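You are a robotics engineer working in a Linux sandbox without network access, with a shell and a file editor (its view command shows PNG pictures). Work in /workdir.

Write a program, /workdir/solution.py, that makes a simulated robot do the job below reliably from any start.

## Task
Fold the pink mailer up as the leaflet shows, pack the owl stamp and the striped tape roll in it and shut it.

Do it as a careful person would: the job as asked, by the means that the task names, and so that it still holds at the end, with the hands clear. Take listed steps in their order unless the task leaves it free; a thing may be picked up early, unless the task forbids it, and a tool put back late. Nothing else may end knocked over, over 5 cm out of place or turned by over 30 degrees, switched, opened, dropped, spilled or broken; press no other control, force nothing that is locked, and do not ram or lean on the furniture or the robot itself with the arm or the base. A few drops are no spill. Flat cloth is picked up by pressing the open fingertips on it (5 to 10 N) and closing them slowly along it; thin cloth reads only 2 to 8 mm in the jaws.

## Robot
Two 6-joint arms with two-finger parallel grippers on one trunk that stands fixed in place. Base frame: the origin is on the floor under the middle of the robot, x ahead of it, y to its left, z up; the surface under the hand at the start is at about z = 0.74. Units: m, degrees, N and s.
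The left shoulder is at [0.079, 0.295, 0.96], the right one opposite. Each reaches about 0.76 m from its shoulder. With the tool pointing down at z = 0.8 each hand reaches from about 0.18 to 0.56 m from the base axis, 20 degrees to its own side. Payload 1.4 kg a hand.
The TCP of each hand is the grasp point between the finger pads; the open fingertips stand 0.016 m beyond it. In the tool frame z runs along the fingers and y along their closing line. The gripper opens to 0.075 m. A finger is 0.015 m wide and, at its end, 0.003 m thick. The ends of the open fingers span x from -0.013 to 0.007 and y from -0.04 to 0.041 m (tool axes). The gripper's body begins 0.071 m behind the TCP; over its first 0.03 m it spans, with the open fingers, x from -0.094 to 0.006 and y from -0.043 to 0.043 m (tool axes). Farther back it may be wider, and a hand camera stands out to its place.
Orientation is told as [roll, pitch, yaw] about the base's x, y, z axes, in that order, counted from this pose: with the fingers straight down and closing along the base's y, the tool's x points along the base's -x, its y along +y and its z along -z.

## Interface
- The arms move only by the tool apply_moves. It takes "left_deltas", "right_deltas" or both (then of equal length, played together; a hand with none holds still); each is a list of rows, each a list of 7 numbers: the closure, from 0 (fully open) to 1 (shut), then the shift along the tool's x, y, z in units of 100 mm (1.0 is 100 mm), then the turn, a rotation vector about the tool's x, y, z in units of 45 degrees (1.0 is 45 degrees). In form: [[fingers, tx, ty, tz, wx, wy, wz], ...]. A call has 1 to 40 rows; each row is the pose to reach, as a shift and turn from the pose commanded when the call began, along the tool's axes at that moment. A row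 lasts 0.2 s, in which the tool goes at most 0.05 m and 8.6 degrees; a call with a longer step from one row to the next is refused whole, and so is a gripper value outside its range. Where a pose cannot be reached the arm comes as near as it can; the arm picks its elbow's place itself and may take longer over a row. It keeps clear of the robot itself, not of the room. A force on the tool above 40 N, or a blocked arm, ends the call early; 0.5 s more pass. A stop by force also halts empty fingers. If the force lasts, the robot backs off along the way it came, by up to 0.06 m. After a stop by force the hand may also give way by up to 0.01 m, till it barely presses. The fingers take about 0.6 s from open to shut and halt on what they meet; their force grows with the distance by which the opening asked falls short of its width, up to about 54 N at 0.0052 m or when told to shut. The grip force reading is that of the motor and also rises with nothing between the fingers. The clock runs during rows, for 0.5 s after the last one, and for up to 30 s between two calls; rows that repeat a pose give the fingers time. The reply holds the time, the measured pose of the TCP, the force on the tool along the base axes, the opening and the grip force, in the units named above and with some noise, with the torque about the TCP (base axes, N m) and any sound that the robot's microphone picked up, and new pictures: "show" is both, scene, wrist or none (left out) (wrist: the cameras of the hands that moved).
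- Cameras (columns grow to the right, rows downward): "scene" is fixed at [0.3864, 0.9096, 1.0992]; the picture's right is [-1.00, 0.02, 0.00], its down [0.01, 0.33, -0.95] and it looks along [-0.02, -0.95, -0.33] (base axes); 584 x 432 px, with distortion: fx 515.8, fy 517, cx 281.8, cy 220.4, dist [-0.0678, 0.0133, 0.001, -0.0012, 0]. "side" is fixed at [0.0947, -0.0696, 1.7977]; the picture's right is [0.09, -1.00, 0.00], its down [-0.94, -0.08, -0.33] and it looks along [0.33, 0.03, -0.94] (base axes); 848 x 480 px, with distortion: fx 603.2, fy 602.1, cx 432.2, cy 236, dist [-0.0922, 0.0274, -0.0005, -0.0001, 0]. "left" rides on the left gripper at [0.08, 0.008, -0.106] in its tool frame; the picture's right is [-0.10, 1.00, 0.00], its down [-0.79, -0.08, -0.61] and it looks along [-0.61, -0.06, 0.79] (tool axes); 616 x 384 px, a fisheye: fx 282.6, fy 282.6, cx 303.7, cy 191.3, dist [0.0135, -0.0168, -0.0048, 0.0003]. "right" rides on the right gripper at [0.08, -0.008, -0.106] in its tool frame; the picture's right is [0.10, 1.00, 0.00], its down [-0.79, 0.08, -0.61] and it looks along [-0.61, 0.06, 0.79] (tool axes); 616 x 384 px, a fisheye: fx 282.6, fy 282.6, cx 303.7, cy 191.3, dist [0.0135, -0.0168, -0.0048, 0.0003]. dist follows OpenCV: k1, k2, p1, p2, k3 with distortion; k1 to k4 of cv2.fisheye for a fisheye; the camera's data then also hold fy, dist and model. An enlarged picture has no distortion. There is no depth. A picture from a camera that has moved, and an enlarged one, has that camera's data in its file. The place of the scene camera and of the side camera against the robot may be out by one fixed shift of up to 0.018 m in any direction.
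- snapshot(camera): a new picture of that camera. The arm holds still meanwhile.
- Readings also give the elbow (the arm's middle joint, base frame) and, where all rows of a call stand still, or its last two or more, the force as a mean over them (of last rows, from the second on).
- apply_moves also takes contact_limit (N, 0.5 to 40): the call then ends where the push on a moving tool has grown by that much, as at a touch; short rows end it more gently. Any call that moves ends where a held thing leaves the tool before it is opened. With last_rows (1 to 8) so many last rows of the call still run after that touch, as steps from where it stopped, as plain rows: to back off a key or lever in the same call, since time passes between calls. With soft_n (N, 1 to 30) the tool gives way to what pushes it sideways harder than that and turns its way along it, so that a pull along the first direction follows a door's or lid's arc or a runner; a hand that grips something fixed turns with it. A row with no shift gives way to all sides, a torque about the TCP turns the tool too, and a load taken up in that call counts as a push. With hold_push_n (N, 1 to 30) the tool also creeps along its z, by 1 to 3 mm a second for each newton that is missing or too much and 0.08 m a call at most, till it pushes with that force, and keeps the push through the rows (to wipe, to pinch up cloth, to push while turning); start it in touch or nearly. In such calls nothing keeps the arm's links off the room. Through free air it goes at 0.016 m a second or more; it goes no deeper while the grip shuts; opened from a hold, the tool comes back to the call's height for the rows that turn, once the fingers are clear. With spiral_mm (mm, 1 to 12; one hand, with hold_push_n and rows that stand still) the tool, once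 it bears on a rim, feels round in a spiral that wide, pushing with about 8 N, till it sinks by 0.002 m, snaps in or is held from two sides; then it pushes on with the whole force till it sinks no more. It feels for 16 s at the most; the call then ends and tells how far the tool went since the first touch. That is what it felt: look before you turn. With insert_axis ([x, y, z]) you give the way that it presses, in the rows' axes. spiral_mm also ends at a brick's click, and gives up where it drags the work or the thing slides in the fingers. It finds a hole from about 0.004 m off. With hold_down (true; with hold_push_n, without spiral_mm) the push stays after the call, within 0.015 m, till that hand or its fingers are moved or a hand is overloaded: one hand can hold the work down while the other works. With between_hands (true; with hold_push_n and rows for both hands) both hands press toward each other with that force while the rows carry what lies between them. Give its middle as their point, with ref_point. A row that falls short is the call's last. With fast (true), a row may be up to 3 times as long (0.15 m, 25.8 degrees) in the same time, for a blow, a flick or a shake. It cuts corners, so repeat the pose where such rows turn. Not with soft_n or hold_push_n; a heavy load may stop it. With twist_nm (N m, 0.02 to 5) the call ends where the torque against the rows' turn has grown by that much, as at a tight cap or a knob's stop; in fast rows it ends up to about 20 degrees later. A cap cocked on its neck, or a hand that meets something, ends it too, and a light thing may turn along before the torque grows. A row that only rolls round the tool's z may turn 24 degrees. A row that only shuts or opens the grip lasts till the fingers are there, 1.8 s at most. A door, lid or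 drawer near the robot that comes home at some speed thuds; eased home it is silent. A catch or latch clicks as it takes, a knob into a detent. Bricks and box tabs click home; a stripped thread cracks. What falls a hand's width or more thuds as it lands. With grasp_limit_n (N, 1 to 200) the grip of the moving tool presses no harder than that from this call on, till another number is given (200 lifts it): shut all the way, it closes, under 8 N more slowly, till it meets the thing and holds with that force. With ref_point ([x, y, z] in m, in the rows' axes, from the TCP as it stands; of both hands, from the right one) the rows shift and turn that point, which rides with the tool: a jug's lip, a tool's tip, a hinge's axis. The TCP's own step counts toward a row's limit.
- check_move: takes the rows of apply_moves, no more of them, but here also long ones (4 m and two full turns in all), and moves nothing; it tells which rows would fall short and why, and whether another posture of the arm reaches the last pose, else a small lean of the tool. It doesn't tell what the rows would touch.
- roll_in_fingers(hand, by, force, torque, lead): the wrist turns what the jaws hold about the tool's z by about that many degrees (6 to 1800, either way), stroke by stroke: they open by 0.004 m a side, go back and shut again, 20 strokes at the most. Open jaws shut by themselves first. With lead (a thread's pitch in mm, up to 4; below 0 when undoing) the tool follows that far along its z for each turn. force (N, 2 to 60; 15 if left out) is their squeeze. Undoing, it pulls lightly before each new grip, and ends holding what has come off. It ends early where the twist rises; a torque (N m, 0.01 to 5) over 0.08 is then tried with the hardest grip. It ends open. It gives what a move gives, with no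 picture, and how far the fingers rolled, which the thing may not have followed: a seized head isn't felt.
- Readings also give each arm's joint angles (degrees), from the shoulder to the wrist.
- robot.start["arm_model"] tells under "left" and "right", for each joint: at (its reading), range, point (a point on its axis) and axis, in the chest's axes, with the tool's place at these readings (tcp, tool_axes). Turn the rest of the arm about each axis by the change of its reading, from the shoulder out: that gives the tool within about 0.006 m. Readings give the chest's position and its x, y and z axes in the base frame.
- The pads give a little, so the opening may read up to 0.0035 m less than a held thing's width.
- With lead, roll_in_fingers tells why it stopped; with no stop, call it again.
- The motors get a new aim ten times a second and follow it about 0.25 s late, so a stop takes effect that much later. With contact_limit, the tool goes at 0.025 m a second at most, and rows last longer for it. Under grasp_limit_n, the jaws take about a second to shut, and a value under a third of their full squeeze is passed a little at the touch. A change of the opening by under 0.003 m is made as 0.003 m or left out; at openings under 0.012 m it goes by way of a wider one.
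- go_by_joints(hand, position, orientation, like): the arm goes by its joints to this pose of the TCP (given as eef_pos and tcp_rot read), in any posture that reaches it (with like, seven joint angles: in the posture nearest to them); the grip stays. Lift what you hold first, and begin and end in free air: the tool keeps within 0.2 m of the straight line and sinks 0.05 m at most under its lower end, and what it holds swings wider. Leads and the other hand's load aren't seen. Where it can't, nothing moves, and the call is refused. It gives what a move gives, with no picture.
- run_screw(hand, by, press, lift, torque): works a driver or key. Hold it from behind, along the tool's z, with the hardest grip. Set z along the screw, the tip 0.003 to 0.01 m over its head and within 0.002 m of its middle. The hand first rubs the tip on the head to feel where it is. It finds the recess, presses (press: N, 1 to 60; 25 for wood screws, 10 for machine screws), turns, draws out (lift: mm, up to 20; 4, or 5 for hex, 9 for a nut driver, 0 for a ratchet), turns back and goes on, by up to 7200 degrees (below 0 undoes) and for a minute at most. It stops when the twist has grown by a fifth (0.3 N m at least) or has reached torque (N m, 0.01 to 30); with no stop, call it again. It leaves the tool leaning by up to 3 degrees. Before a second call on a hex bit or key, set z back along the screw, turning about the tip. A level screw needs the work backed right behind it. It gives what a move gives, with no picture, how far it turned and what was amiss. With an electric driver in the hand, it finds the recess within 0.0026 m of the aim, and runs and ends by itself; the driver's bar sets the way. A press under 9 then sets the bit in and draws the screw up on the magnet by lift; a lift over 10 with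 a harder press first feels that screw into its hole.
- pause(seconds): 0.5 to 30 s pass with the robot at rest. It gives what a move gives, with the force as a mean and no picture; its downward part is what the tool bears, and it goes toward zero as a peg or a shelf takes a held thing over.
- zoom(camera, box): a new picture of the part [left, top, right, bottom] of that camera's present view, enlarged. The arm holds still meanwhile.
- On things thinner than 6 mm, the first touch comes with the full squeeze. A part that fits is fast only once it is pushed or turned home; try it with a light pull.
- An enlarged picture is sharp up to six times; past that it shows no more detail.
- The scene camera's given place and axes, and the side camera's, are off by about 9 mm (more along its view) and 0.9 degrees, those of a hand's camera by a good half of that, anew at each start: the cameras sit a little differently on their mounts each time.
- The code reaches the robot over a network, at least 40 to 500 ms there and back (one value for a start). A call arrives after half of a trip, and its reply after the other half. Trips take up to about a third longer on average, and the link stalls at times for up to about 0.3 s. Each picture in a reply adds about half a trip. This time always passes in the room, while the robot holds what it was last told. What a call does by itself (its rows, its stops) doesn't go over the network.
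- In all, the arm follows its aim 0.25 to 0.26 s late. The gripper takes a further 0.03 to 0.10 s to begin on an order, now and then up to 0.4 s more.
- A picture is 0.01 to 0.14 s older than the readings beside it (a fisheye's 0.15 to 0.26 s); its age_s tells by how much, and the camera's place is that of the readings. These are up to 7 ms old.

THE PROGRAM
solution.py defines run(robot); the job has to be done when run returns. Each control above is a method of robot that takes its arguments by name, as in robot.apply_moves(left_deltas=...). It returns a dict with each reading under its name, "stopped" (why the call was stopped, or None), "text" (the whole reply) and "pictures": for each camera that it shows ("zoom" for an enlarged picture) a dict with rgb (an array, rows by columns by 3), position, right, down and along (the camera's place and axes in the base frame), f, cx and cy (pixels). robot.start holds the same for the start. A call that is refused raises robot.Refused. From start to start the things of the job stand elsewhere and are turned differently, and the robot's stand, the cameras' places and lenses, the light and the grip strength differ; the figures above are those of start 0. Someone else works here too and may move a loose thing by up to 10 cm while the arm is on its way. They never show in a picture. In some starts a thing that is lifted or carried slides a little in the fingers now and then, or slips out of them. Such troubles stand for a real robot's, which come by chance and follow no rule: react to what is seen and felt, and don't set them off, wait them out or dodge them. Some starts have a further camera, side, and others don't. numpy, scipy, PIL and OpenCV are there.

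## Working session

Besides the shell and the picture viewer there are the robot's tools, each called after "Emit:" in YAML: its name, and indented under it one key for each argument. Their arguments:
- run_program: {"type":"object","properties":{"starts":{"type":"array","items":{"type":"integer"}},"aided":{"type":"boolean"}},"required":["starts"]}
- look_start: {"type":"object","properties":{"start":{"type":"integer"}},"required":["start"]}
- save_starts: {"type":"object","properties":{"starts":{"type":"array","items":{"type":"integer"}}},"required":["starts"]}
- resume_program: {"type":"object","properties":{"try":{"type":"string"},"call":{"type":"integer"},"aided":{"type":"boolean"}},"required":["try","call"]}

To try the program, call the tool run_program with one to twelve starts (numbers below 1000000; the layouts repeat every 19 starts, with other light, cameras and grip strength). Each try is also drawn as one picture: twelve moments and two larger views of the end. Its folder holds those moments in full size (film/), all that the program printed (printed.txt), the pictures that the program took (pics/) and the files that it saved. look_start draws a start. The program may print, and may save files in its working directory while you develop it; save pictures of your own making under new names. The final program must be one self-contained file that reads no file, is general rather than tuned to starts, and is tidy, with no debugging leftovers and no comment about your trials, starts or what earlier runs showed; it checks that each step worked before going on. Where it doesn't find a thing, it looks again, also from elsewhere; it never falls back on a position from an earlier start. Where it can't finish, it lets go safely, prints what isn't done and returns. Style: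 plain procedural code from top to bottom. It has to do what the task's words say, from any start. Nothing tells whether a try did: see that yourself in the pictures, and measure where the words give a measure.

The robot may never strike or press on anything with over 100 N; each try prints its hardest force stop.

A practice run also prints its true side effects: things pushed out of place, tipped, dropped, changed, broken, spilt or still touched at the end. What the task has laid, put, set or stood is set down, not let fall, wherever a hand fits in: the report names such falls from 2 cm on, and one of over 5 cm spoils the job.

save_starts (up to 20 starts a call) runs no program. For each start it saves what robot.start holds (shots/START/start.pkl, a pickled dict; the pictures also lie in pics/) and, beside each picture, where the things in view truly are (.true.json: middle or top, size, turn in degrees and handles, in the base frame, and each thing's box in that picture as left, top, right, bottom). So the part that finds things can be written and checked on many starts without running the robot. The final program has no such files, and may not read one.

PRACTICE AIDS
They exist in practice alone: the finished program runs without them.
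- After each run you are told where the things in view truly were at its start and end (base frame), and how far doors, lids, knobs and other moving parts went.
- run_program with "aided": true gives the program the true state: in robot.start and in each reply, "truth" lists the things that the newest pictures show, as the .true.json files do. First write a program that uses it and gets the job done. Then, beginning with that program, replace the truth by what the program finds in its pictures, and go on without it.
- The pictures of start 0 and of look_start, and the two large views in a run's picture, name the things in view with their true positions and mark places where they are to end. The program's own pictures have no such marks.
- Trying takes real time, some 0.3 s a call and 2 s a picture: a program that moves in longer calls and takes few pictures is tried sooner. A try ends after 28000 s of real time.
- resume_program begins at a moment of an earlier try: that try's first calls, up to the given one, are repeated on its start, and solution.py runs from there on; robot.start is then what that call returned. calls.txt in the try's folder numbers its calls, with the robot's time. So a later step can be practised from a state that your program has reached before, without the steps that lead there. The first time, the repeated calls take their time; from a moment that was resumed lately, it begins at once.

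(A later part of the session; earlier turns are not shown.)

```bash
cd /workdir/dev/p; cat core.py
```

```text
import re
from contextlib import suppress
from copy import deepcopy
from itertools import product
from types import SimpleNamespace

import cv2
import numpy as np
from scipy.spatial import cKDTree
from scipy.spatial.distance import cdist
from scipy.spatial.transform import Rotation as Rot

HANDS = ('left', 'right')
OTHER = {'left': 'right', 'right': 'left'}
SIDE = {'left': -1, 'right': 1}
TABLE = 0.74
U, V, UP = np.eye(3)
NO_FORCE, NOTHING = np.zeros(3), np.zeros((0, 3))
S = SimpleNamespace(carrying=None, clicks=0, places={}, packed={}, locked=[], folds=(), tried=[], adrift=set(), shut=False)


class Trouble(Exception):
    """A step did not go as planned."""


# ---------------------------------------------------------------- geometry

def unit(v):
    return np.asarray(v, float) / np.linalg.norm(v)


def cs(deg):
    return np.cos(np.radians(deg)), np.sin(np.radians(deg))


def rotv(v):
    return cv2.Rodrigues(np.asarray(v, float))[0]


def rot(axis, deg):
    return rotv(unit(axis) * np.radians(deg))


def logr(R):
    return Rot.from_matrix(R).as_rotvec()


def T(p, R):
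    M = np.eye(4)
    M[:3, :3], M[:3, 3] = R, p
    return M


def apply(M, P):
    return np.asarray(P) @ M[:3, :3].T + M[:3, 3]


def frame(z, x):
    """Tool axes with the fingers along z and the tool's x as near to x as can be."""
    z = unit(z)
    x = unit(x - z * (np.asarray(x) @ z))
    return np.c_[x, np.cross(z, x), z]


def blend(A, B, t):
    return T(A[:3, 3] * (1 - t) + B[:3, 3] * t, A[:3, :3] @ rotv(logr(A[:3, :3].T @ B[:3, :3]) * t))


def apart(A, B):
    return np.linalg.norm(A[:3, 3] - B[:3, 3]), np.degrees(np.linalg.norm(logr(A[:3, :3].T @ B[:3, :3])))


# ---------------------------------------------------------------- the arms

JOINTS = [0, 1, 3, 4, 5, 6]
STIFFNESS = np.array([80, 80, 80, 10, 10, 10.])
HALF_OPEN = 0.0375
MOST_LAG = 0.088
TIP = np.array([0.001, 0, 0.016])
PARKED = {'left': np.array([-25, -20, 90, 70, 80, -50.]), 'right': np.array([5, -20, 90, 70, 110, -40.])}


def chain(axes, points, tool, q):
    """Tool poses, joint axes and joint points for rows of joint angles."""
    q = np.radians(np.atleast_2d(q))
    R, p = np.tile(np.eye(3), (len(q), 1, 1)), np.zeros((len(q), 3))
    ax, pt = [], []
    for i in range(6):
        ax.append(R @ axes[i])
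        pt.append(R @ points[i] + p)
        R = R @ Rot.from_rotvec(q[:, i:i + 1] * axes[i]).as_matrix()
        p = pt[-1] - R @ points[i]
    M = np.tile(np.eye(4), (len(q), 1, 1))
    M[:, :3, :3], M[:, :3, 3] = R, p
    return M @ tool, np.stack(ax, 1), np.stack(pt, 1)


def read_arms(start):
    """Both arm models, turned to all joints at zero."""
    S.arm = {}
    for h in HANDS:
        m, chest = start['arm_model'][h], np.array(start['chest position'])
        axes = np.array([unit(m['axis'][j]) for j in JOINTS])
        tool = T(m['tcp'] + chest, Rot.from_matrix(np.array(m['tool_axes']).T).as_matrix())
        M, ax, pt = chain(axes, np.array(m['point'])[JOINTS] + chest, tool, -np.array(m['at'])[JOINTS])
        S.arm[h] = SimpleNamespace(axes=ax[0], points=pt[0], tool=M[0], range=np.array(m['range'])[JOINTS])


def fk(h, q):
    a = S.arm[h]
    return chain(a.axes, a.points, a.tool, q)


def ik(h, G):
    """Elbow-up joint angles for a stack of tool poses; out of reach, the elbow comes out overstretched."""
    a, s = S.arm[h], SIDE[h]
    P = a.points
    wrist = np.array([P[5, 0], P[0, 1], P[5, 2]])
    D = np.reshape(G, (-1, 4, 4)) @ np.linalg.inv(a.tool)
    W = D[:, :3, :3] @ wrist + D[:, :3, 3] - P[0]
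    yaw = np.arctan2(W[:, 1], W[:, 0])
    M = Rot.from_rotvec(-yaw[:, None] * UP).as_matrix() @ D[:, :3, :3]
    pitch = np.arctan2(s * M[:, 0, 1], s * M[:, 2, 1])
    roll = np.arctan2(s * M[:, 1, 0], -s * M[:, 1, 2])
    upper, fore, link = [(b - c)[2] + 1j * (b - c)[0] for b, c in ((P[2], P[1]), (P[3], P[2]), (wrist, P[3]))]
    end = W[:, 2] + 1j * np.hypot(W[:, 0], W[:, 1]) - (P[1] - P[0]) @ [1j, 0, 1] - link * np.exp(1j * pitch)
    cosine = (abs(end) ** 2 - abs(upper) ** 2 - abs(fore) ** 2) / (2 * abs(upper) * abs(fore))
    elbow = np.arccos(np.clip(cosine, -1, 1)) - np.angle(fore / upper) - 2 * np.maximum(cosine - 1, 0)
    shoulder = np.angle(end / (upper + fore * np.exp(1j * elbow)))
    bend = np.angle(np.exp(1j * (pitch - shoulder - elbow)))
    return np.degrees(np.c_[s * yaw, shoulder, elbow, bend, np.arccos(np.clip(M[:, 1, 1], -1, 1)), roll])


def joints(h, reply=None):
    return np.array((reply or S.last)[h + '_joint angles'])[JOINTS]


def reading(h, reply=None):
    r = reply or S.last
    return T(r[h + '_eef_pos'], Rot.from_euler('xyz', r[h + '_tcp_rot'], degrees=True).as_matrix() * [-1, 1, -1])


def true_pose(h, reply=None):
    """The tool's pose with the joint offsets that the cameras have found."""
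    q = joints(h, reply)
    M = fk(h, [q, q + S.offset[h]])[0]
    return reading(h, reply) @ np.linalg.inv(M[0]) @ M[1]


def in_box(h, point=TIP):
    """Where a point of the tool is, in the mailer's frame."""
    return apply(np.linalg.inv(S.box) @ true_pose(h), point)


def way(place, R, grip, point=TIP, force=NO_FORCE):
    """A waypoint in the mailer's frame: the tool's point at that place, pushing with that force."""
    return SimpleNamespace(pose=T(place - R @ point, R), grip=grip, point=np.asarray(point), force=np.asarray(force, float))


def pushing(w, force):
    return SimpleNamespace(**{**vars(w), 'force': np.asarray(force, float)})


def shifted(w, by):
    return way(apply(w.pose, w.point) + by, w.pose[:3, :3], w.grip, w.point)


def swung(w, hinge, axis, angle):
    """A waypoint turned round a line; its force stays."""
    R = rot(axis, angle)
    return SimpleNamespace(**{**vars(w), 'pose': T(hinge - R @ hinge, R) @ w.pose})


def grip_for(gap):
    return float(np.clip(1 - gap / (2 * HALF_OPEN), 0, 1))


def corner(R, toward, grip=1., finger=None):
    """The corner of the fingertips that leads in a direction."""
    y = HALF_OPEN * (1 - grip)
    ys = (-y - 0.0025, y + 0.0025) if finger is None else (finger * y, finger * (y + 0.0025))
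    C = np.array(list(product((-0.0046, 0.0065), ys, [0.016])))
    lead = C @ R.T @ toward
    weight = np.exp((lead - lead.max()) / 0.0004)
    return weight @ C / weight.sum()


def stacked(ways):
    return SimpleNamespace(poses=np.array([w.pose for w in ways]), points=np.array([apply(w.pose, w.point) for w in ways]),
                           forces=np.array([w.force for w in ways]), grips=np.array([w.grip for w in ways]))


def aims(h, rows, box):
    """Joint angles at stacked waypoints, and the angles to command so that the soft joints give the forces there."""
    q = ik(h, box @ rows.poses)
    _, ax, pt = fk(h, q)
    torques = np.einsum('nji,ni->nj', np.cross(ax, apply(box, rows.points)[:, None] - pt), rows.forces @ box[:3, :3].T)
    return q, q - S.offset[h] + np.degrees(torques / STIFFNESS)


# ---------------------------------------------------------------- room to move

FINGER_BALLS = np.array([(1, 1.5, 12, 4), (4, 4, -10, 5), (-16, 3, 0, 4), (-27, 5, -18, 6), (0, 8, -32, 9), (-48, 8, -34, 9),
                         (-70, 10, -46, 10), (-85, 11, -56, 10), (-4, 11, -56, 11), (-44, 11, -56, 11)]) / 1000
BODY_BALLS = np.array([(x, y, -83, 14) for x in (-8, -44, -80) for y in (-30, 0, 30)]
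                      + [(-44, 0, -115, 29), (10, 0, -120, 10), (40, 0, -120, 10), (80, 0, -115, 20)]) / 1000
BALL_RADII = np.r_[np.tile(FINGER_BALLS[:, 3], 2), BODY_BALLS[:, 3], 0.045, 0.04, 0.04, 0.038, [0.033] * 4, 0.045, 0.05, [0.042] * 4]
EVERY_BALL = np.arange(len(BALL_RADII))
PAST_TIPS, BODY, ARM = np.delete(EVERY_BALL[:33], [0, 1, 2, 10, 11, 12]), EVERY_BALL[20:33], EVERY_BALL[33:]
BEAM = np.array([[-0.1, -0.42, 0.8], [0.16, 0.42, 0.86]])
SELF_GAP = 0.009
RIGHTMOST = -0.46
ROOMY = 0.02


def hand_balls(M, grip):
    """Centres of the spheres that stand for fingers, gripper and camera."""
    gap = HALF_OPEN * (1 - np.broadcast_to(grip, len(M)))[:, None, None] * V
    fingers = FINGER_BALLS[:, :3] + gap
    local = np.concatenate([fingers, fingers * [1, -1, 1], np.tile(BODY_BALLS[:, :3], (len(M), 1, 1))], 1)
    return local @ M[:, :3, :3].transpose(0, 2, 1) + M[:, None, :3, 3]


def balls(h, q, grip):
    """The hand's spheres and those of wrist, forearm and upper arm."""
    M, ax, pt = fk(h, q)
    arm = [pt[:, j] + k * ax[:, j] for j, k in ((4, -0.026), (4, 0.02), (3, -0.02), (3, 0.02))]
    forearm = pt[:, 2] - pt[:, 3]
    arm += [pt[:, 3] + t * (0.94 * forearm + 0.23 * np.cross(ax[:, 2], forearm)) for t in np.linspace(0.2, 0.95, 5)]
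    arm += [pt[:, 2] + t * (pt[:, 1] - pt[:, 2]) for t in np.linspace(0, 0.8, 5)]
    return np.concatenate([hand_balls(M, grip), np.stack(arm, 1)], 1)


def balls_now(h):
    return balls(h, np.array([joints(h) + S.offset[h], ik(h, S.command[h])[0]]), S.grip[h])


def joint_room(h, q):
    """Distance from the joints' ends, at 2 mm a degree, row by row."""
    lo, hi = S.arm[h].range.T
    return 0.002 * np.minimum(q - lo - [0, 0, 14, 0, 8, 0], hi - q - [0, 0, 0, 0, 8, 0]).min(-1)


def beam_room(B):
    out = np.maximum(BEAM[0] - B, B - BEAM[1])
    return (np.linalg.norm(np.maximum(out, 0), axis=-1) + np.minimum(out.max(-1), 0) - BALL_RADII).min(-1)


def wall_room(B):
    return (B[..., 1] - RIGHTMOST - BALL_RADII).min(-1)


def gaps(B, tree, which, floor=-np.inf):
    """Distance of some of the spheres from a cloud of points and from a floor, row by row."""
    B = B[:, which]
    return (np.minimum(B[..., 2] - floor, tree.query(B, distance_upper_bound=0.1)[0]) - BALL_RADII[which]).min(-1)


def arm_room(A, B):
    """Distance between any of some poses of one arm and any of the other's."""
    return (cdist(A.reshape(-1, 3), B.reshape(-1, 3)) - np.tile(BALL_RADII, len(A))[:, None] - np.tile(BALL_RADII, len(B))).min()


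def options(make, choices, card=NOTHING, handled=NOTHING, moved=NOTHING, hands=HANDS, most=150, least=0):
    """The ways of doing a step, in the mailer's frame, in which the hand clears the card.

    Only the fingers may touch what is handled; what is moved goes with the hand from the fourth waypoint on."""
    found, trees = [], [cKDTree(points) for points in (card, handled, moved)]
    for choice in choices:
        ways, cost = make(*choice)
        if ways:
            rows = stacked(ways)
            B = hand_balls(rows.poses, rows.grips)
            room = min(gaps(B, trees[0], PAST_TIPS, 0).min() + 0.006, gaps(B, trees[1], BODY).min(), gaps(B[:4], trees[2], PAST_TIPS).min() + 0.006)
            if room > least:
                found.append(SimpleNamespace(ways=ways, cost=cost + max(0, 0.014 - room), make=make, choice=choice))
    found = sorted(found, key=lambda o: o.cost)[:most]
    return [SimpleNamespace(options=found, hands=hands, rows=stacked([w for o in found for w in o.ways]), card=cKDTree(np.r_[card, handled]),
                            owner=np.repeat(np.arange(len(found)), [len(o.ways) for o in found]))] if found else []


def label(h, o):
    return h, *filter(np.isscalar, o.choice)


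def merit(room, cost):
    return min(room, ROOMY) + 0.15 * min(room, 0.05) - cost


def rated(groups, box, hands=HANDS):
    """The options that the arms can carry out with the mailer at this place, best first."""
    found = []
    for group, h in [(group, h) for group in groups for h in group.hands if h in hands]:
        rows, room = group.rows, np.full(len(group.options), np.inf)
        q, told = aims(h, rows, box)
        on_table = np.where(rows.forces[:, 2] < -5, apply(box, rows.points)[:, 0] - S.edge, 1)
        np.minimum.at(room, group.owner, np.min([joint_room(h, q - S.offset[h]), joint_room(h, told), on_table], 0))
        i = np.flatnonzero(room[group.owner] > 0)
        if not len(i):
            continue
        B, C = balls(h, q[i], rows.grips[i]), balls(h, told[i], rows.grips[i])
        lag = np.linalg.norm((fk(h, told[i] + S.offset[h])[0] - box @ rows.poses[i])[:, :3, 3], axis=1)
        np.minimum.at(room, group.owner[i], np.min([
            beam_room(B), beam_room(C) - SELF_GAP, wall_room(B), 2 * (MOST_LAG - lag),
            gaps(B, S.things, EVERY_BALL) + 0.004, gaps(apply(np.linalg.inv(box), B), group.card, ARM, 0) + 0.006], 0))
        for k in np.flatnonzero(room > 0):
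            own, o = group.owner[i] == k, group.options[k]
            cost = o.cost + 0.003 * S.tried.count(label(h, o))
            found.append(SimpleNamespace(**{**vars(o), 'cost': cost}, hand=h, room=room[k], balls=B[own], told=C[own]))
    return sorted(found, key=lambda o: -merit(o.room, o.cost))


def best(box, jobs):
    """The best way to do one of some jobs, each a pair of options for a working and (or None) a helping hand; None if there is none."""
    found, top, parked = None, -np.inf, {h: balls(h, PARKED[h], 0.) for h in HANDS}
    for workers, helpers in jobs:
        workers = rated(workers, box)[:40]
        helpers = helpers if helpers is None else rated(helpers, box, {OTHER[a.hand] for a in workers})
        for a in workers:
            idle = SimpleNamespace(room=1, cost=0, balls=parked[OTHER[a.hand]], told=parked[OTHER[a.hand]])
            for b in [idle] if helpers is None else [b for b in helpers if b.hand != a.hand][:30]:
                room, cost = min(a.room, b.room), a.cost + b.cost
                if merit(room, cost) > top:
                    room = min(room, arm_room(a.balls[::2], b.balls[-1:]), arm_room(a.told[::-2], b.told[-1:]) - 0.005)
                if room > 0 and merit(room, cost) > top:
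                    top = merit(room, cost)
                    found = SimpleNamespace(worker=a, helper=b, room=room, cost=cost, merit=top)
    return found


# ---------------------------------------------------------------- moving

def note(reply):
    if 'left_eef_pos' in reply:
        S.last = reply
    S.clicks += 'click' in reply['text']
    return reply


def play(poses, grips, **settings):
    """Sends commanded poses row by row; raises Trouble where the robot does not get through."""
    done, short, count = 0, 0, len(next(iter(poses.values())))
    while done < count:
        rows, part = {}, slice(done, done + 40)
        for h in poses:
            steps = np.linalg.inv(S.command[h]) @ np.array(poses[h][part])
            rows[h + '_deltas'] = np.c_[grips[h][part], steps[:, :3, 3] * 10, np.degrees(logr(steps[:, :3, :3])) / 45].tolist()
        reply = note(S.robot.apply_moves(**rows, **settings))
        cut = re.search(r'(?:stopped in|as the arm can:) rows? (\d+)', reply['text'])
        done = min(count, done + (int(cut[1]) if cut else 40))
        for h in poses:
            S.command[h], S.grip[h] = poses[h][done - 1], grips[h][done - 1]
        if cut or reply['stopped']:
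            S.adrift = set(HANDS)
        short += sum(map(float, re.findall(r'short by ([\d.]+) m', reply['text'])))
        if short > 0.015:
            raise Trouble('a pose is out of reach')
        if reply['stopped']:
            wanted, S.command = S.command, {h: reading(h) for h in HANDS}
            if S.carrying or 'left the tool' not in reply['stopped']:
                raise Trouble('a move was cut short: %s' % reply['stopped'])
            steps = np.linspace(0, 1, 5)[1:]
            play({h: [blend(S.command[h], wanted[h], t) for t in steps] for h in HANDS}, {h: [S.grip[h]] * len(steps) for h in HANDS})


def pin(h):
    """A call that is cut short leaves the commanded pose known only roughly; this sets it outright, in free air."""
    if h in S.adrift:
        angles = Rot.from_matrix(S.command[h][:3, :3] * [-1, 1, -1]).as_euler('xyz', degrees=True)
        with suppress(S.robot.Refused):
            note(S.robot.go_by_joints(hand=h, position=S.command[h][:3, 3].tolist(), orientation=angles.tolist(), like=list(S.last[h + '_joint angles'])))
            S.adrift.remove(h)


def follow(step=0.02, turn=6., rest=0, limit=None, **ways):
    """Moves one or both hands through waypoints, together; step and turn are the most per row."""
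    ways = {h: w if isinstance(w, list) else [w] for h, w in ways.items()}
    goals, poses, grips = {}, {}, {}
    for h, W in ways.items():
        q, told = aims(h, stacked(W), S.box)
        goals[h] = S.box @ np.array([w.pose for w in W]) @ np.linalg.inv(fk(h, q)[0]) @ fk(h, told + S.trim[h])[0]
        poses[h], grips[h] = [S.command[h]], [S.grip[h]]
    for k in range(max(map(len, ways.values()))):
        ends = {h: min(k, len(ways[h]) - 1) for h in ways}
        n = max(1, int(np.ceil(np.divide([apart(poses[h][-1], goals[h][ends[h]]) for h in ways], [step, turn]).max())))
        for h, j in ends.items():
            begin = poses[h][-1]
            poses[h] += [blend(begin, goals[h][j], (i + 1) / n) for i in range(n)]
            grips[h] += list(np.linspace(grips[h][-1], ways[h][j].grip, n + 1)[1:])
    play({h: p[1:] + p[-1:] * rest for h, p in poses.items()}, {h: g[1:] + g[-1:] * rest for h, g in grips.items()},
         **({} if limit is None else {'grasp_limit_n': limit}))


def retrim(h, w, gain=1., most=3.):
    """Takes what the joints fall short of a waypoint into the next commands; gives the miss of its point."""
    short = aims(h, stacked([w]), S.box)[0][0] - ik(h, true_pose(h))[0]
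    S.trim[h] = np.clip(S.trim[h] + gain * short, -most, most)
    return np.linalg.norm(in_box(h, w.point) - apply(w.pose, w.point))


def settle(h, w, within=0.001):
    """Brings a hand to a waypoint in free air, against the joints' friction."""
    for _ in range(4):
        follow(rest=1, **{h: w})
        if np.linalg.norm(in_box(h, w.point) - apply(w.pose, w.point)) < within:
            return
        retrim(h, w)


def track(h, ways, step=0.005, sticks=np.inf):
    """Follows waypoints one by one, making up for what the hand falls short of each; only in height where it pushes so hard that it sticks."""
    for w in ways:
        follow(step, 4, **{h: w})
        line('t %s' % np.round(apply(w.pose, w.point) * 1000), h, w.point)  #D
        aside = (in_box(h, w.point) - apply(w.pose, w.point)) * [1, 1, 0] * (np.linalg.norm(w.force) > sticks)
        if retrim(h, shifted(w, aside), 0.7, np.array([2.5, 2.5, 2.5, 7, 7, 7])) > 0.016:
            raise Trouble('the %s hand is held up' % h)


def standing(h, grip=None):
    """The waypoint at which a hand stands."""
    here = np.linalg.inv(S.box) @ true_pose(h)
    return way(apply(here, TIP), here[:3, :3], S.grip[h] if grip is None else grip)


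def draw_back(h, grip, back, up):
    """A hand stops pushing, opens where it stands and leaves backward and upward, as far as the robot's body lets it."""
    S.trim[h] = np.zeros(6)
    free = standing(h, grip)
    for share in (1, 0.7, 0.4, 0):
        out = [shifted(free, -back * share * t * free.pose[:3, 2] + up * z * UP) for t, z in ((0.7, 0.2), (1, 1))]
        q = aims(h, stacked(out), S.box)[1]
        if min(joint_room(h, q).min(), beam_room(balls(h, q, grip)).min() - SELF_GAP) > 0.003:
            break
    follow(0.005, **{h: standing(h)})
    follow(0.008, limit=None if S.carrying == h else 200, **{h: [free, free, free, *out]})


def joint_line(h, a, b):
    return np.linspace(a, b, 2 + int(max(np.abs(a - b).max() / 4, *np.divide(apart(*fk(h, [a, b])[0]), [0.015, 5]))))[1:]


def free_route(h, begin, end, grips):
    """The shortest roomy way between two postures; it may be tight only near its ends, and only if they are."""
    card, other = cKDTree(apply(S.box, card_points(PANELS))), balls_now(OTHER[h])
    load = 0.035 * (S.carrying == h)

    def rooms(q):
        found = []
        for grip in grips:
            B = balls(h, q + S.offset[h], grip)
            things = [np.minimum(gaps(B, tree, EVERY_BALL, TABLE), tree.query(B[:, [0, 10]].mean(1))[0] - load) for tree in (card, S.things)]
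            beam = np.minimum(beam_room(B), beam_room(balls(h, q, grip)) - SELF_GAP)
            found.append(np.c_[things[0], things[1], beam, wall_room(B), [arm_room(b[None], other) for b in B]])
        return np.min(found, 0), B[:, 0]

    (first, last), tips = rooms(np.array([begin, end]))

    def roomy(q, gain):
        room, tip = rooms(q)
        near = [at - 0.003 + gain * np.linalg.norm(tip - there, axis=1)[:, None] for at, there in zip((first, last), tips)]
        return (room >= np.minimum(ROOMY, np.minimum(*near))).all()

    dice, (lo, hi), centre = np.random.default_rng(0), S.arm[h].range.T, (begin + end) / 2
    middle = np.clip(centre + dice.normal(size=(400, 6)) * [20, 25, 20, 20, 20, 20] * dice.uniform(0.1, 1.2, (400, 1)), lo + 12, hi - 12)
    routes = [[begin, m, end] for m in [centre, *middle]]
    routes += [r for r in ([begin, begin + m - centre, end + m - centre, end] for m in middle) if joint_room(h, np.array(r[1:3])).min() > 0.01]
    routes.sort(key=lambda r: np.linalg.norm(np.diff(r, axis=0) * [2, 2, 2, 1, 1, 0.5], axis=1).sum())
    for gain, route in product((0.15, 0), routes):
        if roomy(np.array(route[1:-1]), gain):
            path = np.concatenate([joint_line(h, a, b) for a, b in zip(route, route[1:])])
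            if roomy(path, gain):
                return path
    raise Trouble('no free way for the %s hand' % h)


def travel(h, goal, grip=None):
    """Takes a hand through free air to a waypoint, or to joint angles with a grip."""
    pin(h)
    S.trim[h] = np.zeros(6)
    end, grip = (aims(h, stacked([goal]), S.box)[1][0], goal.grip) if grip is None else (goal, grip)
    poses, M = [S.command[h]], fk(h, free_route(h, ik(h, S.command[h])[0], end, {grip, S.grip[h]}))[0]
    for here, ahead in zip(M, [*M[1:], None]):
        while (np.divide(apart(poses[-1], here), [0.045, 8.]) > 1).any():
            poses.append(blend(poses[-1], here, 0.9 / np.divide(apart(poses[-1], here), [0.045, 8.]).max()))
        if ahead is None or (np.divide(apart(poses[-1], ahead), [0.04, 8.]) > 1).any():
            poses.append(here)
    poses = poses[1:] + poses[-1:]
    play({h: poses}, {h: [grip] * len(poses)})


def park(h):
    if apart(S.command[h], fk(h, PARKED[h])[0][0])[0] > 0.01:
        travel(h, PARKED[h], S.grip[h] if S.carrying == h else 0.)
```

```bash
cd /workdir/dev/p; cat model.py world.py see.py main.py dbg.py
```

```text
# ---------------------------------------------------------------- the mailer

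HALF = 0.0015


def make_panels():
    """The blank's panels as it lies flat: u to the right, v toward the lid, from the middle of the base."""
    panels = {}

    def add(name, parent, hinge, out, outline):
        outline, out = np.array(outline) / 1000, np.asarray(out, float)
        if cv2.contourArea(outline.astype(np.float32), True) < 0:
            outline = outline[::-1]
        hull = cv2.convexHull(outline.astype(np.float32))[:, 0].astype(float)
        normals = np.array([unit([e[1], -e[0]]) for e in np.roll(hull, -1, 0) - hull])
        grid = np.stack(np.meshgrid(*[np.linspace(a, b, 2 + int((b - a) / 0.009)) for a, b in zip(hull.min(0), hull.max(0))]), -1).reshape(-1, 2)
        limits, reach = np.sum(hull * normals, 1), outline @ out[:2] - hinge / 1000
        dots = np.r_[grid[(grid @ normals.T - limits).max(1) < 1e-4], hull]
        rim = np.linspace(outline, np.roll(outline, -1, 0), 3, endpoint=False, axis=1).reshape(-1, 2)
        panels[name] = SimpleNamespace(parent=parent, hinge=out * hinge / 1000 + HALF * UP, out=out, axis=np.cross(out, UP),
                                       length=reach.max(), width=np.ptp(outline[reach < 1e-4] @ out[1::-1]), outline=outline, normals=normals, limits=limits,
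                                       rim=np.c_[rim, np.full(len(rim), HALF)], dots=np.c_[dots, np.full(len(dots), HALF)],
                                       chain=panels[parent].chain + [name] if parent else [])

    def mirrored(half):
        return half + [(-u, v) for u, v in half[::-1]]

    add('base', None, 0, V, mirrored([(88.3, -51.6), (88.3, 51.6)]))
    add('front wall', 'base', 51.6, -V, mirrored([(4, -104.5), (8.5, -108), (10.5, -114.3), (85, -114.3), (85, -51.6)]))
    add('back wall', 'base', 51.6, V, mirrored([(85, 51.6), (85, 114.5)]))
    add('lid', 'back wall', 114.5, V, mirrored([(76.5, 114.5), (76.5, 213.5)]))
    add('tuck flap', 'lid', 213.5, V, mirrored([(72.5, 213.5), (72.5, 249), (70.8, 257), (66, 264), (59, 268.7), (51, 270.3)]))
    ear = np.array([(85, 54.7), (128, 54.7), (131.7, 58.5), (131.7, 96.5), (107.5, 110.5), (85, 112)])
    wing = np.array([(76.5, 117), (85, 117.5), (95, 121), (104, 127), (112, 135), (120, 145), (130.5, 159), (130.5, 187.5), (76.5, 206.5)])
    for side, s in SIDE.items():
        def strip(near, wide, far, narrow):
            return [(s * near, -wide), (s * far, -narrow), (s * far, narrow), (s * near, wide)]
        add(side + ' front ear', 'front wall', 85, s * U, ear * [s, -1])
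        add(side + ' back ear', 'back wall', 85, s * U, ear * [s, 1])
        add(side + ' outer wall', 'base', 88.3, s * U, strip(88.3, 52.7, 151.3, 52.7))
        add(side + ' wall top', side + ' outer wall', 151.3, s * U, strip(151.3, 48.9, 158, 48.7))
        add(side + ' inner wall', side + ' wall top', 158, s * U, strip(158, 48.7, 218.5, 45.7))
        add(side + ' lid wing', 'lid', 76.5, s * U, wing * [s, 1])
    return panels


def make_edges():
    """Points along the panels' edges, their directions, their panels and the crease that each lies on."""
    found = []
    for i, (name, p) in enumerate(PANELS.items()):
        for a, b in zip(p.outline, np.roll(p.outline, -1, 0)):
            n, along = max(1, int(np.linalg.norm(b - a) / 0.004)), np.r_[unit(b - a), 0]
            for t in (np.arange(n) + 0.5) / n:
                x = np.r_[a + (b - a) * t, HALF]
                creases = [j for j, (other, q) in enumerate(PANELS.items())
                           if q.parent and name in (other, q.parent) and abs(along @ q.axis) > 0.99 and abs((x - q.hinge) @ q.out) < 1e-4]
                if abs(x[0]) < 0.218 or abs(x[1]) > 0.012:
                    found.append((x, along, i, creases[0] if creases else 0))
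    return [np.array(column) for column in zip(*found)]


PANELS = make_panels()
HINGES = list(PANELS)[1:]
BACK_EARS, FRONT_EARS, INNER_WALLS, WINGS = [[side + k for side in SIDE] for k in (' back ear', ' front ear', ' inner wall', ' lid wing')]
MOVES_WITH = np.array([[k in p.chain for k in HINGES] for p in PANELS.values()])
EDGE_POINTS, EDGE_ALONG, EDGE_PANEL, EDGE_CREASE = make_edges()


def folded(name, angle):
    p = PANELS[name]
    R = rotv(p.axis * np.radians(angle))
    return T(p.hinge - R @ p.hinge, R)


def panel_frames(box, angles):
    frames = {'base': box}
    for name in HINGES:
        frames[name] = frames[PANELS[name].parent] @ folded(name, angles[name])
    return frames


def card_points(names, **angles):
    """Points on some panels, in the mailer's frame."""
    frames = panel_frames(np.eye(4), {**S.angles, **angles})
    return np.concatenate([NOTHING] + [apply(frames[k], PANELS[k].dots) for k in names])


def carried(name):
    """A panel and those that hang on it."""
    return [k for k, p in PANELS.items() if name in p.chain]


def card_but(without=(), *more, **angles):
    return np.concatenate([card_points([k for k in PANELS if k not in without], **angles), *more])


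def crease(name, at=0.):
    """A point on a flap's hinge, the way the flap points when unfolded, the way it rises and its axis, in the mailer's frame."""
    p = PANELS[name]
    M = panel_frames(np.eye(4), S.angles)[p.parent]
    return apply(M, p.hinge + at * np.abs(p.axis)), M[:3, :3] @ p.out, M[:3, 2], M[:3, :3] @ p.axis


# ---------------------------------------------------------------- keeping track

SLOTS = {name: slice(6 * i, 6 * i + 6) for i, name in enumerate(('box', 'left', 'right', 'scene', 'side'))}
FIRST_HINGE = 30
STATES = FIRST_HINGE + len(HINGES)
ROUGH = 50
FAINT = 4


def set_up(robot):
    """The filter holds the mailer's place and folds, the arms' joint offsets and the fixed cameras' errors."""
    S.robot, S.last = robot, robot.start
    read_arms(robot.start)
    S.command = {h: reading(h) for h in HANDS}
    S.grip = {h: float(np.clip(1 - robot.start[h + '_opening'] / (2 * HALF_OPEN), 0, 1)) for h in HANDS}
    S.fixed = {k: pic for k, pic in robot.start['pictures'].items() if k not in HANDS}
    S.angles, S.offset = dict.fromkeys(HINGES, 0.), {k: np.zeros(6) for k in list(SLOTS)[1:]}
    S.box, S.holding, S.things = T([0.4, 0.1, TABLE], rot(UP, -90)), dict.fromkeys(HANDS), cKDTree(NOTHING)
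    S.seen_at, S.trim = {h: joints(h) for h in HANDS}, {h: np.zeros(6) for h in HANDS}
    S.mount = {h: find_mount(h, robot.start)[0] for h in HANDS}
    arm, camera = np.radians([0.8, 0.8, 0.8, 2.5, 2.5, 3.5]), np.repeat([0.012, np.radians(0.8)], 3)
    S.spread = np.diag(np.r_[0.02, 0.02, 0.002, 1e-4, 1e-4, 0.05, arm, arm, camera, camera, np.full(len(HINGES), 0.002)] ** 2)


def loosen(shift, turn):
    """The mailer may have slid by about this much, and the folds that are not locked may have given a little."""
    S.spread[[0, 1, 5], [0, 1, 5]] += np.array([shift, shift, np.radians(turn)]) ** 2
    for i, name in enumerate(HINGES, FIRST_HINGE):
        if abs(S.angles[name]) > 5 and ('lid' in name or name.split()[0] not in S.locked):
            S.spread[i, i] += np.radians(1.5) ** 2


def expect(name, angle, spread):
    i = FIRST_HINGE + HINGES.index(name)
    S.spread[i, :] = S.spread[:, i] = 0
    S.spread[i, i], S.angles[name] = np.radians(spread) ** 2, float(angle)


def place_camera(view):
    if view.name in HANDS:
        camera = true_pose(view.name, view.reply) @ S.mount[view.name]
    else:
        camera, fixed = given_pose(view.pic), S.offset[view.name]
        camera = nudged(camera, fixed)
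    view.camera = nudged(camera, view.error)


def view_of(name, pic, reply):
    arms = [balls(h, joints(h, reply) + S.offset[h], 1 - reply[h + '_opening'] / (2 * HALF_OPEN))[0] for h in HANDS]
    view = SimpleNamespace(name=name, pic=pic, reply=reply, features=features(pic), error=np.zeros(6), guess=None, arms=np.concatenate(arms))
    place_camera(view)
    return view


def picture(name, middle=(0, 0.02, 0.03), radius=0.2):
    """A new view; that of a fixed camera is enlarged round a point in the mailer's frame."""
    if name in HANDS:
        return view_of(name, note(S.robot.snapshot(camera=name))['pictures'][name], S.last)
    pic, point = S.fixed[name], apply(S.box, middle)
    size = np.array(pic['rgb'].shape[1::-1])
    half = np.minimum(pic['f'] * radius / np.linalg.norm(point - pic['position']) * size / size[1], size / 2)
    centre = np.clip(project(pic, nudged(given_pose(pic), S.offset[name]), point)[0], half, size - half)
    return view_of(name, note(S.robot.zoom(camera=name, box=[int(x) for x in (*centre - half, *centre + half)]))['pictures']['zoom'], S.last)


def edge_rows(view, reach, columns, own):
    """The misfits of the mailer's edges in a view, and how they change with what the filter holds."""
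    e = visible_edges(view, S.box, S.angles)
    if not len(e.points):
        return None
    scale = np.clip(np.median(np.linalg.norm(e.slopes, axis=(1, 2))) / 1800, 0.6, 2)
    if reach > ROUGH:
        offset, weight = np.sum((project(view.pic, S.box @ view.guess, e.points) - e.at) * e.normal, 1), np.full(len(e.at), 0.2)
    else:
        offset, weight = match_edges(view, e, max(3, int(reach * scale)), reach > 10)
    g, P = np.einsum('ni,nij->nj', e.normal, e.slopes), e.points
    J = np.zeros((len(P), columns))
    J[:, SLOTS['box']] = np.c_[g, np.cross(P - S.box[:3, 3], g)]
    J[:, own] = J[:, SLOTS[view.name]] = -np.c_[g, np.cross(P - view.camera[:3, 3], g)]
    if view.name in HANDS:
        _, axes, points = fk(view.name, joints(view.name, view.reply) + S.offset[view.name])
        J[:, SLOTS[view.name]] = np.array([-np.cross(P - p, g) @ a for a, p in zip(axes[0], points[0])]).T
    for k, name in enumerate(HINGES):
        M, p = e.frames[name], PANELS[name]
        J[:, FIRST_HINGE + k] = MOVES_WITH[e.panel, k] * (np.cross(P - apply(M, p.hinge), g) @ M[:3, :3] @ p.axis)
    noise = np.hypot(0.6, np.linalg.norm(g, axis=1) * np.where(e.crease, 0.0012, 0.0005))
    return J, offset, weight, noise, np.maximum(noise * 1.5, reach * scale / 5), e.panel


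def age_offsets(h):
    """An arm's joint offsets change as it moves."""
    moved, S.seen_at[h] = min(np.linalg.norm(joints(h) - S.seen_at[h]), 90), joints(h)
    S.spread[SLOTS[h], SLOTS[h]] += np.diag(np.radians(np.array([0.3, 0.5, 0.5, 1, 1, 1]) * (0.03 + moved / 150)) ** 2)


def observe(views, reaches):
    """One filter update from some views, with edges sought within ever fewer pixels."""
    n, own = STATES + 6 * len(views), [slice(STATES + 6 * j, STATES + 6 * j + 6) for j in range(len(views))]
    prior = np.diag(np.r_[np.zeros(STATES), np.tile(np.repeat([0.0003, 0.001], 3), len(views)) ** -2])
    prior[:STATES, :STATES] = np.linalg.inv(S.spread)
    x = np.zeros(n)
    for reach in reaches:
        rows = [r for r in (edge_rows(view, reach, n, slot) for view, slot in zip(views, own)) if r]
        if not rows:
            return
        (J, offset, weight, noise, tolerance, panel), dx = map(np.concatenate, zip(*rows)), np.zeros(n)
        for i in range(6):
            w = weight / (1 + ((offset - J @ dx) / (tolerance * max(1, 3 - i))) ** 2) ** 2 / noise ** 2 / 6
            information = J.T @ (J * w[:, None]) + prior
            dx = np.linalg.solve(information, J.T @ (w * offset) - prior @ x)
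        x += dx
        S.box = nudged(S.box, dx)
        for name in S.offset:
            S.offset[name] = S.offset[name] + (np.degrees if name in HANDS else np.asarray)(dx[SLOTS[name]])
        for name, change in zip(HINGES, np.degrees(dx[FIRST_HINGE:])):
            S.angles[name] += change
        for view, slot in zip(views, own):
            view.error = view.error + dx[slot]
            place_camera(view)
    spread = np.linalg.inv(information)[:STATES, :STATES]
    S.spread = (spread + spread.T) / 2


def agreement(view, angles, name):
    """How much of a flap's outline shows in a view if the folds stand at these angles."""
    e = visible_edges(view, S.box, angles, MOVES_WITH[:, HINGES.index(name)])
    if not len(e.points):
        return 0.
    offset, weight = match_edges(view, e, 4)
    fit = weight * np.exp(-0.5 * (offset / 2.5) ** 2)
    return np.where(e.free, fit, 0.5 * fit - 0.1)[~e.crease].sum()


def silhouette(view, angles, names):
    """The pixels of a view that some panels cover."""
    frames, mask = panel_frames(S.box, angles), np.zeros(view.features.shape[:2], np.uint8)
    for name in names:
        cv2.fillPoly(mask, [project(view.pic, view.camera, apply(frames[name], PANELS[name].rim)).clip(-5000, 5000).round().astype(np.int32)], 1)
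    return mask


def scan(views, name, candidates):
    """Finds which of some settings of a flap's folds shows best, by its outline and by the pink that it adds to the mailer's."""
    settings, edges, area = [{**S.angles, **angles} for angles in candidates], 0, 0
    for view in views:
        square_cm = (view.pic['f'] * 0.01 / np.linalg.norm(view.camera[:3, 3] - S.box[:3, 3] - 0.05 * UP)) ** 2
        pink = cue(view, 'pink') * (1 - silhouette(view, S.angles, set(PANELS) - set(carried(name)))) / square_cm
        edges = edges + np.array([agreement(view, angles, name) for angles in settings])
        area = area + np.array([cv2.mean(pink * silhouette(view, angles, carried(name)))[0] * pink.size for angles in settings])
    top = np.argmax(edges + area)
    for k, angle in candidates[top].items():
        expect(k, angle if edges[top] > FAINT else S.angles[k], 3)
    return edges[top]


# ---------------------------------------------------------------- looking

FOLD_RANGES = {'back ear': (0, 120), 'front ear': (-50, 120), 'front wall': (0, 110), 'back wall': (0, 96), 'inner wall': (0, 40),
               'lid wing': (0, 120), 'tuck flap': (0, 100)}
MOVED = (0.17, 0.17, 35)


def furnish(without=None):
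    """Gathers points on the things that stand round the mailer."""
    S.things = cKDTree(np.concatenate([NOTHING, *[apply(flat_pose(*place), SHAPES[k].body) for k, place in S.places.items() if k != without]]))


def overview():
    """Whole pictures from all cameras, with the free hands out of the way."""
    for h in HANDS:
        if not S.holding[h]:
            park(h)
    return [view_of(k, note(S.robot.snapshot(camera=k))['pictures'][k], S.last) for k in (*S.fixed, *HANDS)]


def glance(point, turn=0, hands=HANDS):
    """A view from a hand that is brought over a point in the mailer's frame; turn picks another side to look from."""
    def ways(yaw, lean):
        R = rot(UP, yaw) @ frame(-UP, U) @ rot(V, lean)
        return [way(point, R, 0., (0.01, 0, 0.15))], abs(lean) * 1e-4 + 0.004 * (1 - cs(yaw - turn)[0])
    found = best(S.box, [(options(ways, product(range(0, 360, 30), range(-30, 31, 15)), card_but(), hands=hands), None)])
    if found is None:
        raise Trouble('no place to look from')
    park(OTHER[found.worker.hand])
    travel(found.worker.hand, found.worker.ways[0])
    return picture(found.worker.hand)


def survey():
    """Finds the mailer and what stands round it, and sees that both hands' cameras have it in sight."""
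    views = overview()
    for view in views:
        S.box = flat_pose(*locate([view], mailer_shape(), (0.4, 0.1, -90), (0.3, 0.4, 180), 20000)[0])
        found = take_in(views)
        if found:
            break
    else:
        raise Trouble('the mailer is not to be seen')
    S.edge = table_edge(found)
    S.places['leaflet'], _ = locate(found, SHAPES['leaflet'], (0.7, 0.15, 0), (0.2, 0.35, 35), 20000)
    for h in set(HANDS) - {view.name for view in found}:
        with suppress(Trouble):
            found += take_in([glance(0.05 * UP, hands=[h])])
    find_tray(found)


def find_tray(views):
    known = 'tray' in S.places
    place, scores = locate(views, SHAPES['tray'], *((S.places['tray'], (0.11, 0.11, 30)) if known else ((0.42, -0.1, 0), (0.28, 0.32, 90))), 8000)
    print('   tray', np.round(place * [1000, 1000, 1]), scores.round(2), item_truth('tray'))  #D
    if scores.max() > 0.4 or not known:
        S.places['tray'] = place
    for name in ITEMS:
        if name not in S.packed:
            find_item(views, name, S.places['tray'], 0.16)
    furnish()
    show_places()  #D


def find_item(views, name, middle, span):
    """Looks for a thing round a place and tells whether it shows there."""
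    places = [locate([view], SHAPES[name], middle, (span, span, 180), int(3000 + 3e5 * span ** 2)) for view in views]
    place, (score,) = max(places, key=lambda found: found[1][0])
    print('   item', name[:4], *['%s%s%.2f' % (v.name[0], np.round(p * [1000, 1000, 1]), s[0]) for v, (p, s) in zip(views, places)], item_truth(name))  #D
    if score > 0.5:
        S.places[name] = place
    return score > 0.5


def outline_share(view, without=()):
    """How much of the mailer's outline shows where it is thought to be."""
    e = visible_edges(view, S.box, S.angles, ~np.isin(list(PANELS), without))
    if not len(e.points):
        return 0.
    clear = e.free & (sample(view.features, e.at[None])[0, :, 3] < 0.3)
    return (clear & (match_edges(view, e, 4, True)[1] > 0)).sum() / max(clear.sum(), 30)


def lock(view, without, span=None):
    """Tries a view by itself, after a search within a span if one is given; where the outline fits, notes how its camera stands."""
    before, reaches = deepcopy((S.box, S.angles, S.offset, S.spread)), (20, 14, 9, 6, 4, 3)
    if span:
        view.guess = np.linalg.inv(flat_pose(*locate([view], mailer_shape(without), flat_place(S.box), span, 5000)[0])) @ view.camera
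        reaches = (200, 100, *reaches)
        loosen(0.05, 15)
    observe([view], reaches)
    view.share = outline_share(view, without)  #D
    view.guess = np.linalg.inv(S.box) @ view.camera if outline_share(view, without) > 0.6 else None
    (S.box, S.angles, S.offset, S.spread), view.error = before, np.zeros(6)
    place_camera(view)
    return view.guess is not None


def likely_folds(name):
    """The angles at which a fold may be found; a side's three folds are sought together."""
    if 'outer wall' in name:
        tops = {rest: np.interp(rest, [30, 75, 115, 180], [0, 48, 48, 80]) for rest in range(12, 185, 6)}
        return [dict(zip(carried(name), (a, top, rest - top))) for a in range(2, 91, 4) for rest, top in tops.items() if rest < 40 + 1.7 * a]
    if name == 'lid':
        return [{name: a, 'tuck flap': b} for a in range(-9, 96, 4) for b in range(0, 115, 8) if a < 70 or b < 30 or 80 < b < 70 + 2.5 * (100 - a)]
    low, high = FOLD_RANGES[name.replace('left ', '').replace('right ', '')]
    return [{name: a} for a in range(low, high + 1, 2)]


def take_in(views, folds=()):
    """Brings the mailer's place and some of its folds up to date; gives the views in which it was found."""
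    without = [k for name in folds for k in carried(name)]
    for h in {view.name for view in views} & set(HANDS):
        age_offsets(h)
    lost = [view for view in views if not lock(view, without)]
    if any([lock(view, without, MOVED) for view in lost]):
        loosen(0.04, 10)
    found, spread = [view for view in views if view.guess is not None], S.spread.copy()
    observe(found, (200, 100, 6, 4, 3))
    if found and folds:
        S.spread = spread
        S.seen = {name: scan(found, name, likely_folds(name)) for name in folds}
        observe(found, (6, 4, 3))
    told(views, lost, folds)  #D
    return found


def look(*cameras, folds=()):
    return take_in([picture(name) for name in cameras], folds)


def check(h, *folds):
    """Sees where the mailer has got to and how some folds have set."""
    loosen(0.006, 2.5)
    if not look(h, *S.fixed, *([] if S.holding[OTHER[h]] else [OTHER[h]]), folds=folds):
        raise Trouble('the mailer is not to be seen')


def still_there(h):
    """Has a hand look at the mailer, and the other cameras too if it sees too little."""
    before = S.box
    if not (look(h) or look(*S.fixed, OTHER[h])) or apart(before, S.box)[0] > 0.015 or apart(before, S.box)[1] > 6:
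        raise Trouble('the mailer is not where it was')


def approach(o):
    """Brings a hand to the first waypoint of an option, has it look from there and lays the waypoints out anew."""
    go_line(o)  #D
    S.tried.append(label(o.hand, o))
    if not S.holding[OTHER[o.hand]]:
        park(OTHER[o.hand])
    travel(o.hand, o.ways[0])
    still_there(o.hand)
    o.ways = o.make(*o.choice)[0] or o.ways
    return o.hand, o.ways


def free_hands():
    """The working hand lets go and draws back, and then the holding one; a thing that is being carried is kept."""
    for h in sorted(HANDS, key=lambda h: bool(S.holding[h])):
        with suppress(Trouble, S.robot.Refused):
            if S.holding[h]:
                let_go(h)
        with suppress(Trouble, S.robot.Refused):
            if in_box(h)[2] < 0.25:
                draw_back(h, S.grip[h] if S.carrying == h else grip_for(S.last[h + '_opening'] + 0.014), 0.04, 0.035)


# ---------------------------------------------------------------- the job

def recover():
    """Frees the hands and takes a fresh look at the mailer and at the folds that were being made."""
    free_hands()
    for h in HANDS:
        park(h)
    loosen(0.015, 5)
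    if not look(*HANDS, *S.fixed, folds=S.folds):
        raise Trouble('the mailer is not to be seen')


def insist(what, action, left_to_do):
    """Repeats an action on what is left of a step till nothing is."""
    S.tried = []
    for _ in range(2 * len(left_to_do()) + 4):
        if not left_to_do():
            break
        try:
            action(left_to_do())
            mark(what)  #D
        except (Trouble, S.robot.Refused) as trouble:
            print('Trying again to %s: %s' % (what, trouble))
            troubled()  #D
            recover()
    if left_to_do():
        raise Trouble('could not %s' % what)


def short_of(angle, names):
    return lambda: [name for name in names if S.angles[name] < angle]


STEPS = [('lift the back ears', flip, short_of(9, BACK_EARS)),
         ('fold the back ears', sweep, short_of(78, BACK_EARS)),
         ('lift the front and side flaps', flip, short_of(9, ['front wall', *INNER_WALLS])),
         ('crease the back wall', crease_back_wall, short_of(38, ['back wall'])),
         ('fold the front wall up', sweep, short_of(83, ['front wall'])),
         ('fold the front ears in', curl, short_of(78, FRONT_EARS)),
         ('lock the sides', roll_side, lambda: [side for side in SIDE if side not in S.locked]),
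         ('pack the stamp and the tape', pack, lambda: [name for name in ITEMS if name not in S.packed]),
         ('fold the lid wings', curl, short_of(84, WINGS)),
         ('fold the tuck flap', bend_tuck, short_of(40, ['tuck flap'])),
         ('shut the lid', shut_lid, lambda: [] if S.shut else ['lid'])]


def run(robot):
    set_up(robot)
    steps = list(STEPS)
    try:
        survey()
        while steps:
            insist(*steps[0])
            steps.pop(0)
    except (Trouble, robot.Refused) as trouble:
        print('Stopped: %s. Still to do: %s.' % (trouble, ', '.join(step[0] for step in steps)))
        free_hands()
    for h in HANDS:
        with suppress(Trouble, robot.Refused):
            park(h)


# ---------------------------------------------------------------- DEBUG
import pickle, time, base64, zlib
np.set_printoptions(formatter={'all':lambda x:'%g'%x},linewidth=250)
class D: said={}; marks={}; log={}; truth={}; calls=0; scan=''; troubles=0; pics=True; quiet=True
_note=note
import builtins
def print(*a,**k):
    if globals().get('TOFILE'):
        with open('log.txt','a') as f: builtins.print(*a,**k,file=f)
        if not str(a[0]).startswith(('END','Stopped','Trying')): return
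    builtins.print(*a,**k)
def note(r):
    _note(r); D.calls+=1
    for t in r.get('truth') or []: D.truth[t['name']]=t
    if 'pictures' in r and r['pictures']:
        with open('log.pkl','ab') as f: pickle.dump({D.calls:dict(r={**r,'pictures':{k:{**p,'rgb':cv2.imencode('.png',p['rgb'])[1]} for k,p in r['pictures'].items()}},state=state(),truth=dict(D.truth),last={k:v for k,v in S.last.items() if k not in('pictures','truth')})},f)
    msg=[x for x in r['text'].split('\n') if not re.match(r'(time_s|stops so far|left_|right_|chest|(left|right) joints allow|zoom|picture|a new|the picture)',x)]
    if any(msg) and 'left_eef_pos' in r and not r.get('pictures'): print('   MSG',D.calls,[m[:110] for m in msg])
    return r
def state(): return pickle.dumps({k:v for k,v in vars(S).items() if k not in ('robot','last','fixed','arm','things')})
def dump(): pickle.dump(D.marks,open('marks.pkl','wb'))
def tang(): return {k:D.truth['pink mailer '+k]['now'] for k in HINGES if 'pink mailer '+k in D.truth}
def tbox():
    t=D.truth['pink mailer']; return T([*t['centre'][:2],TABLE],rot(UP,t['yaw']))
def short(k): return ''.join(w[0] for w in k.split())
def push(h):
    q=joints(h); M,ax,pt=fk(h,q); dq=np.radians(ik(h,S.command[h])[0]-ik(h,reading(h))[0])
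    J=np.cross(ax[0],apply(M[0],TIP)-pt[0]); w=1/np.array([.5,.5,.5,.1,.1,.1])
    return S.box[:3,:3].T@np.linalg.lstsq(J*w[:,None],STIFFNESS*dq*w,rcond=None)[0]
def line(tag,*hp):
    s='%d %s t%.0f'%(D.calls,tag,S.last['time_s'])
    for h,p in zip(hp[::2],hp[1::2]): s+=' %s%s F%s o%.1f g%.0f'%(h[0],np.round(in_box(h,p)*1000,1),np.round(push(h),1),S.last[h+'_opening']*1000,S.last[h+'_grasp_force'])
    if 'pink mailer' in D.truth:
        t=D.truth['pink mailer']; s+=' box %.0f,%.0f,%g,%g'%(t['centre'][0]*1000,t['centre'][1]*1000,t['yaw'],t['tilt'])
    now=tang(); every='MARK' in tag
    print(s,*['%s=%g'%(short(k),a) for k,a in now.items() if (abs(a)>0.9 if every else abs(a-D.said.get(k,0))>0.45)]); D.said.update({k:a for k,a in now.items() if every or abs(a-D.said.get(k,0))>0.45})
def draw(v,k=2):
    im=cv2.resize(v.pic['rgb'][:,:,::-1],None,fx=k,fy=k,interpolation=cv2.INTER_CUBIC); e=visible_edges(v,S.box,S.angles)
    if len(e.at):
        off,w=match_edges(v,e,3)
        for q,o,ww in zip(e.at,off,w): cv2.circle(im,tuple(((q+0.5)*k-0.5).round().astype(int)),1,(0,255,0) if ww>0 and abs(o)<1.5 else (255,0,0),-1)
    return im
def told(views,lost,folds):
    if D.pics:
        for v in views: cv2.imwrite('v%04d_%s.jpg'%(D.calls,v.name),draw(v,2 if v.name in HANDS else 1))
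    ta=tang(); bad=['%s:%.0f/%g'%(short(k),S.angles[k],ta.get(k,-1)) for k in HINGES if k in folds or k in ta and abs(S.angles[k]-ta[k])>3]
    e=np.round((flat_place(S.box)-flat_place(tbox()))*[1000,1000,1]) if 'pink mailer' in D.truth else ''
    line('see %s e%s %s %s'%(' '.join(v.name[0]+v.name[1]*(v.name[0]=='s')+'?'*any(v is x for x in lost)+'%.2f/%.2f'%(v.share,outline_share(v)) for v in views),e,' '.join(bad),np.round([S.seen.get(k,-1) for k in folds]) if folds and hasattr(S,'seen') else ''))
def item_truth(name):
    t=D.truth.get({'tape roll':'striped tape roll'}.get(name,name)); return t and 'T%s %g %g'%(np.round(np.array(t['centre'])*1000),t['yaw'],t['tilt'])
def show_places(): print('   places',*['%s%s'%(k[:4],np.round(p*[1000,1000,1])) for k,p in S.places.items()],'edge %.3f'%S.edge)
def mark(name):
    D.marks[D.calls]=(name,state(),dict(D.truth),{k:v for k,v in S.last.items() if k not in('pictures','truth')},S.arm,{k:{**p,'rgb':np.zeros((*p['rgb'].shape[:2],0),np.uint8)} for k,p in S.fixed.items()})
    line('== MARK '+name+' cpu%.0f'%time.process_time()); dump()
    if name==globals().get('STOP') : raise Stop()
class Stop(Exception): pass
def troubled():
    D.troubles+=1; line('TROUBLE')
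    if D.troubles>globals().get('TROUBLES',3): raise Stop()
def go_line(o):
    print('  go',o.hand,'room %.0f/%.0f cost %.0f'%(o.room*1000,getattr(S,'room',0)*1000,o.cost*1000),aims(o.hand,stacked(o.ways),S.box)[0][2].round(),o.make.__name__,*[a if isinstance(a,str) else np.round(a,3) for a in o.choice if not isinstance(a,list)])
_run=run; _set_up=set_up; _survey=survey
def set_up(robot):
    if 'SAVED' in globals():
        name,st,D.truth,S.last,S.arm,S.fixed=pickle.loads(zlib.decompress(base64.b64decode(SAVED))); vars(S).update(pickle.loads(st)); S.robot=robot; furnish()
        D.calls=SAVED_CALL-1; note(robot.start); del STEPS[:[s[0] for s in STEPS].index(name) if name!='survey' else 0]; return
    _set_up(robot); D.calls=-1; note(robot.start)
    if not globals().get('SIDECAM',int(abs(robot.start['left_eef_pos'][0])*1e4+0.5)%2): S.fixed.pop('side',None)
    print('cameras',list(S.fixed))
def survey():
    if 'SAVED' not in globals(): _survey(); mark('survey')
def run(robot):
    try: _run(robot)
    except Stop: print('STOP')
    except Exception:
        import traceback; print('END crash',traceback.format_exc()[-900:])
    finally:
        dump(); print('END cpu%.0f'%time.process_time(),[m[0][:22] for m in D.marks.values()][-1:],'troubles',D.troubles); line('MARK end')
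```

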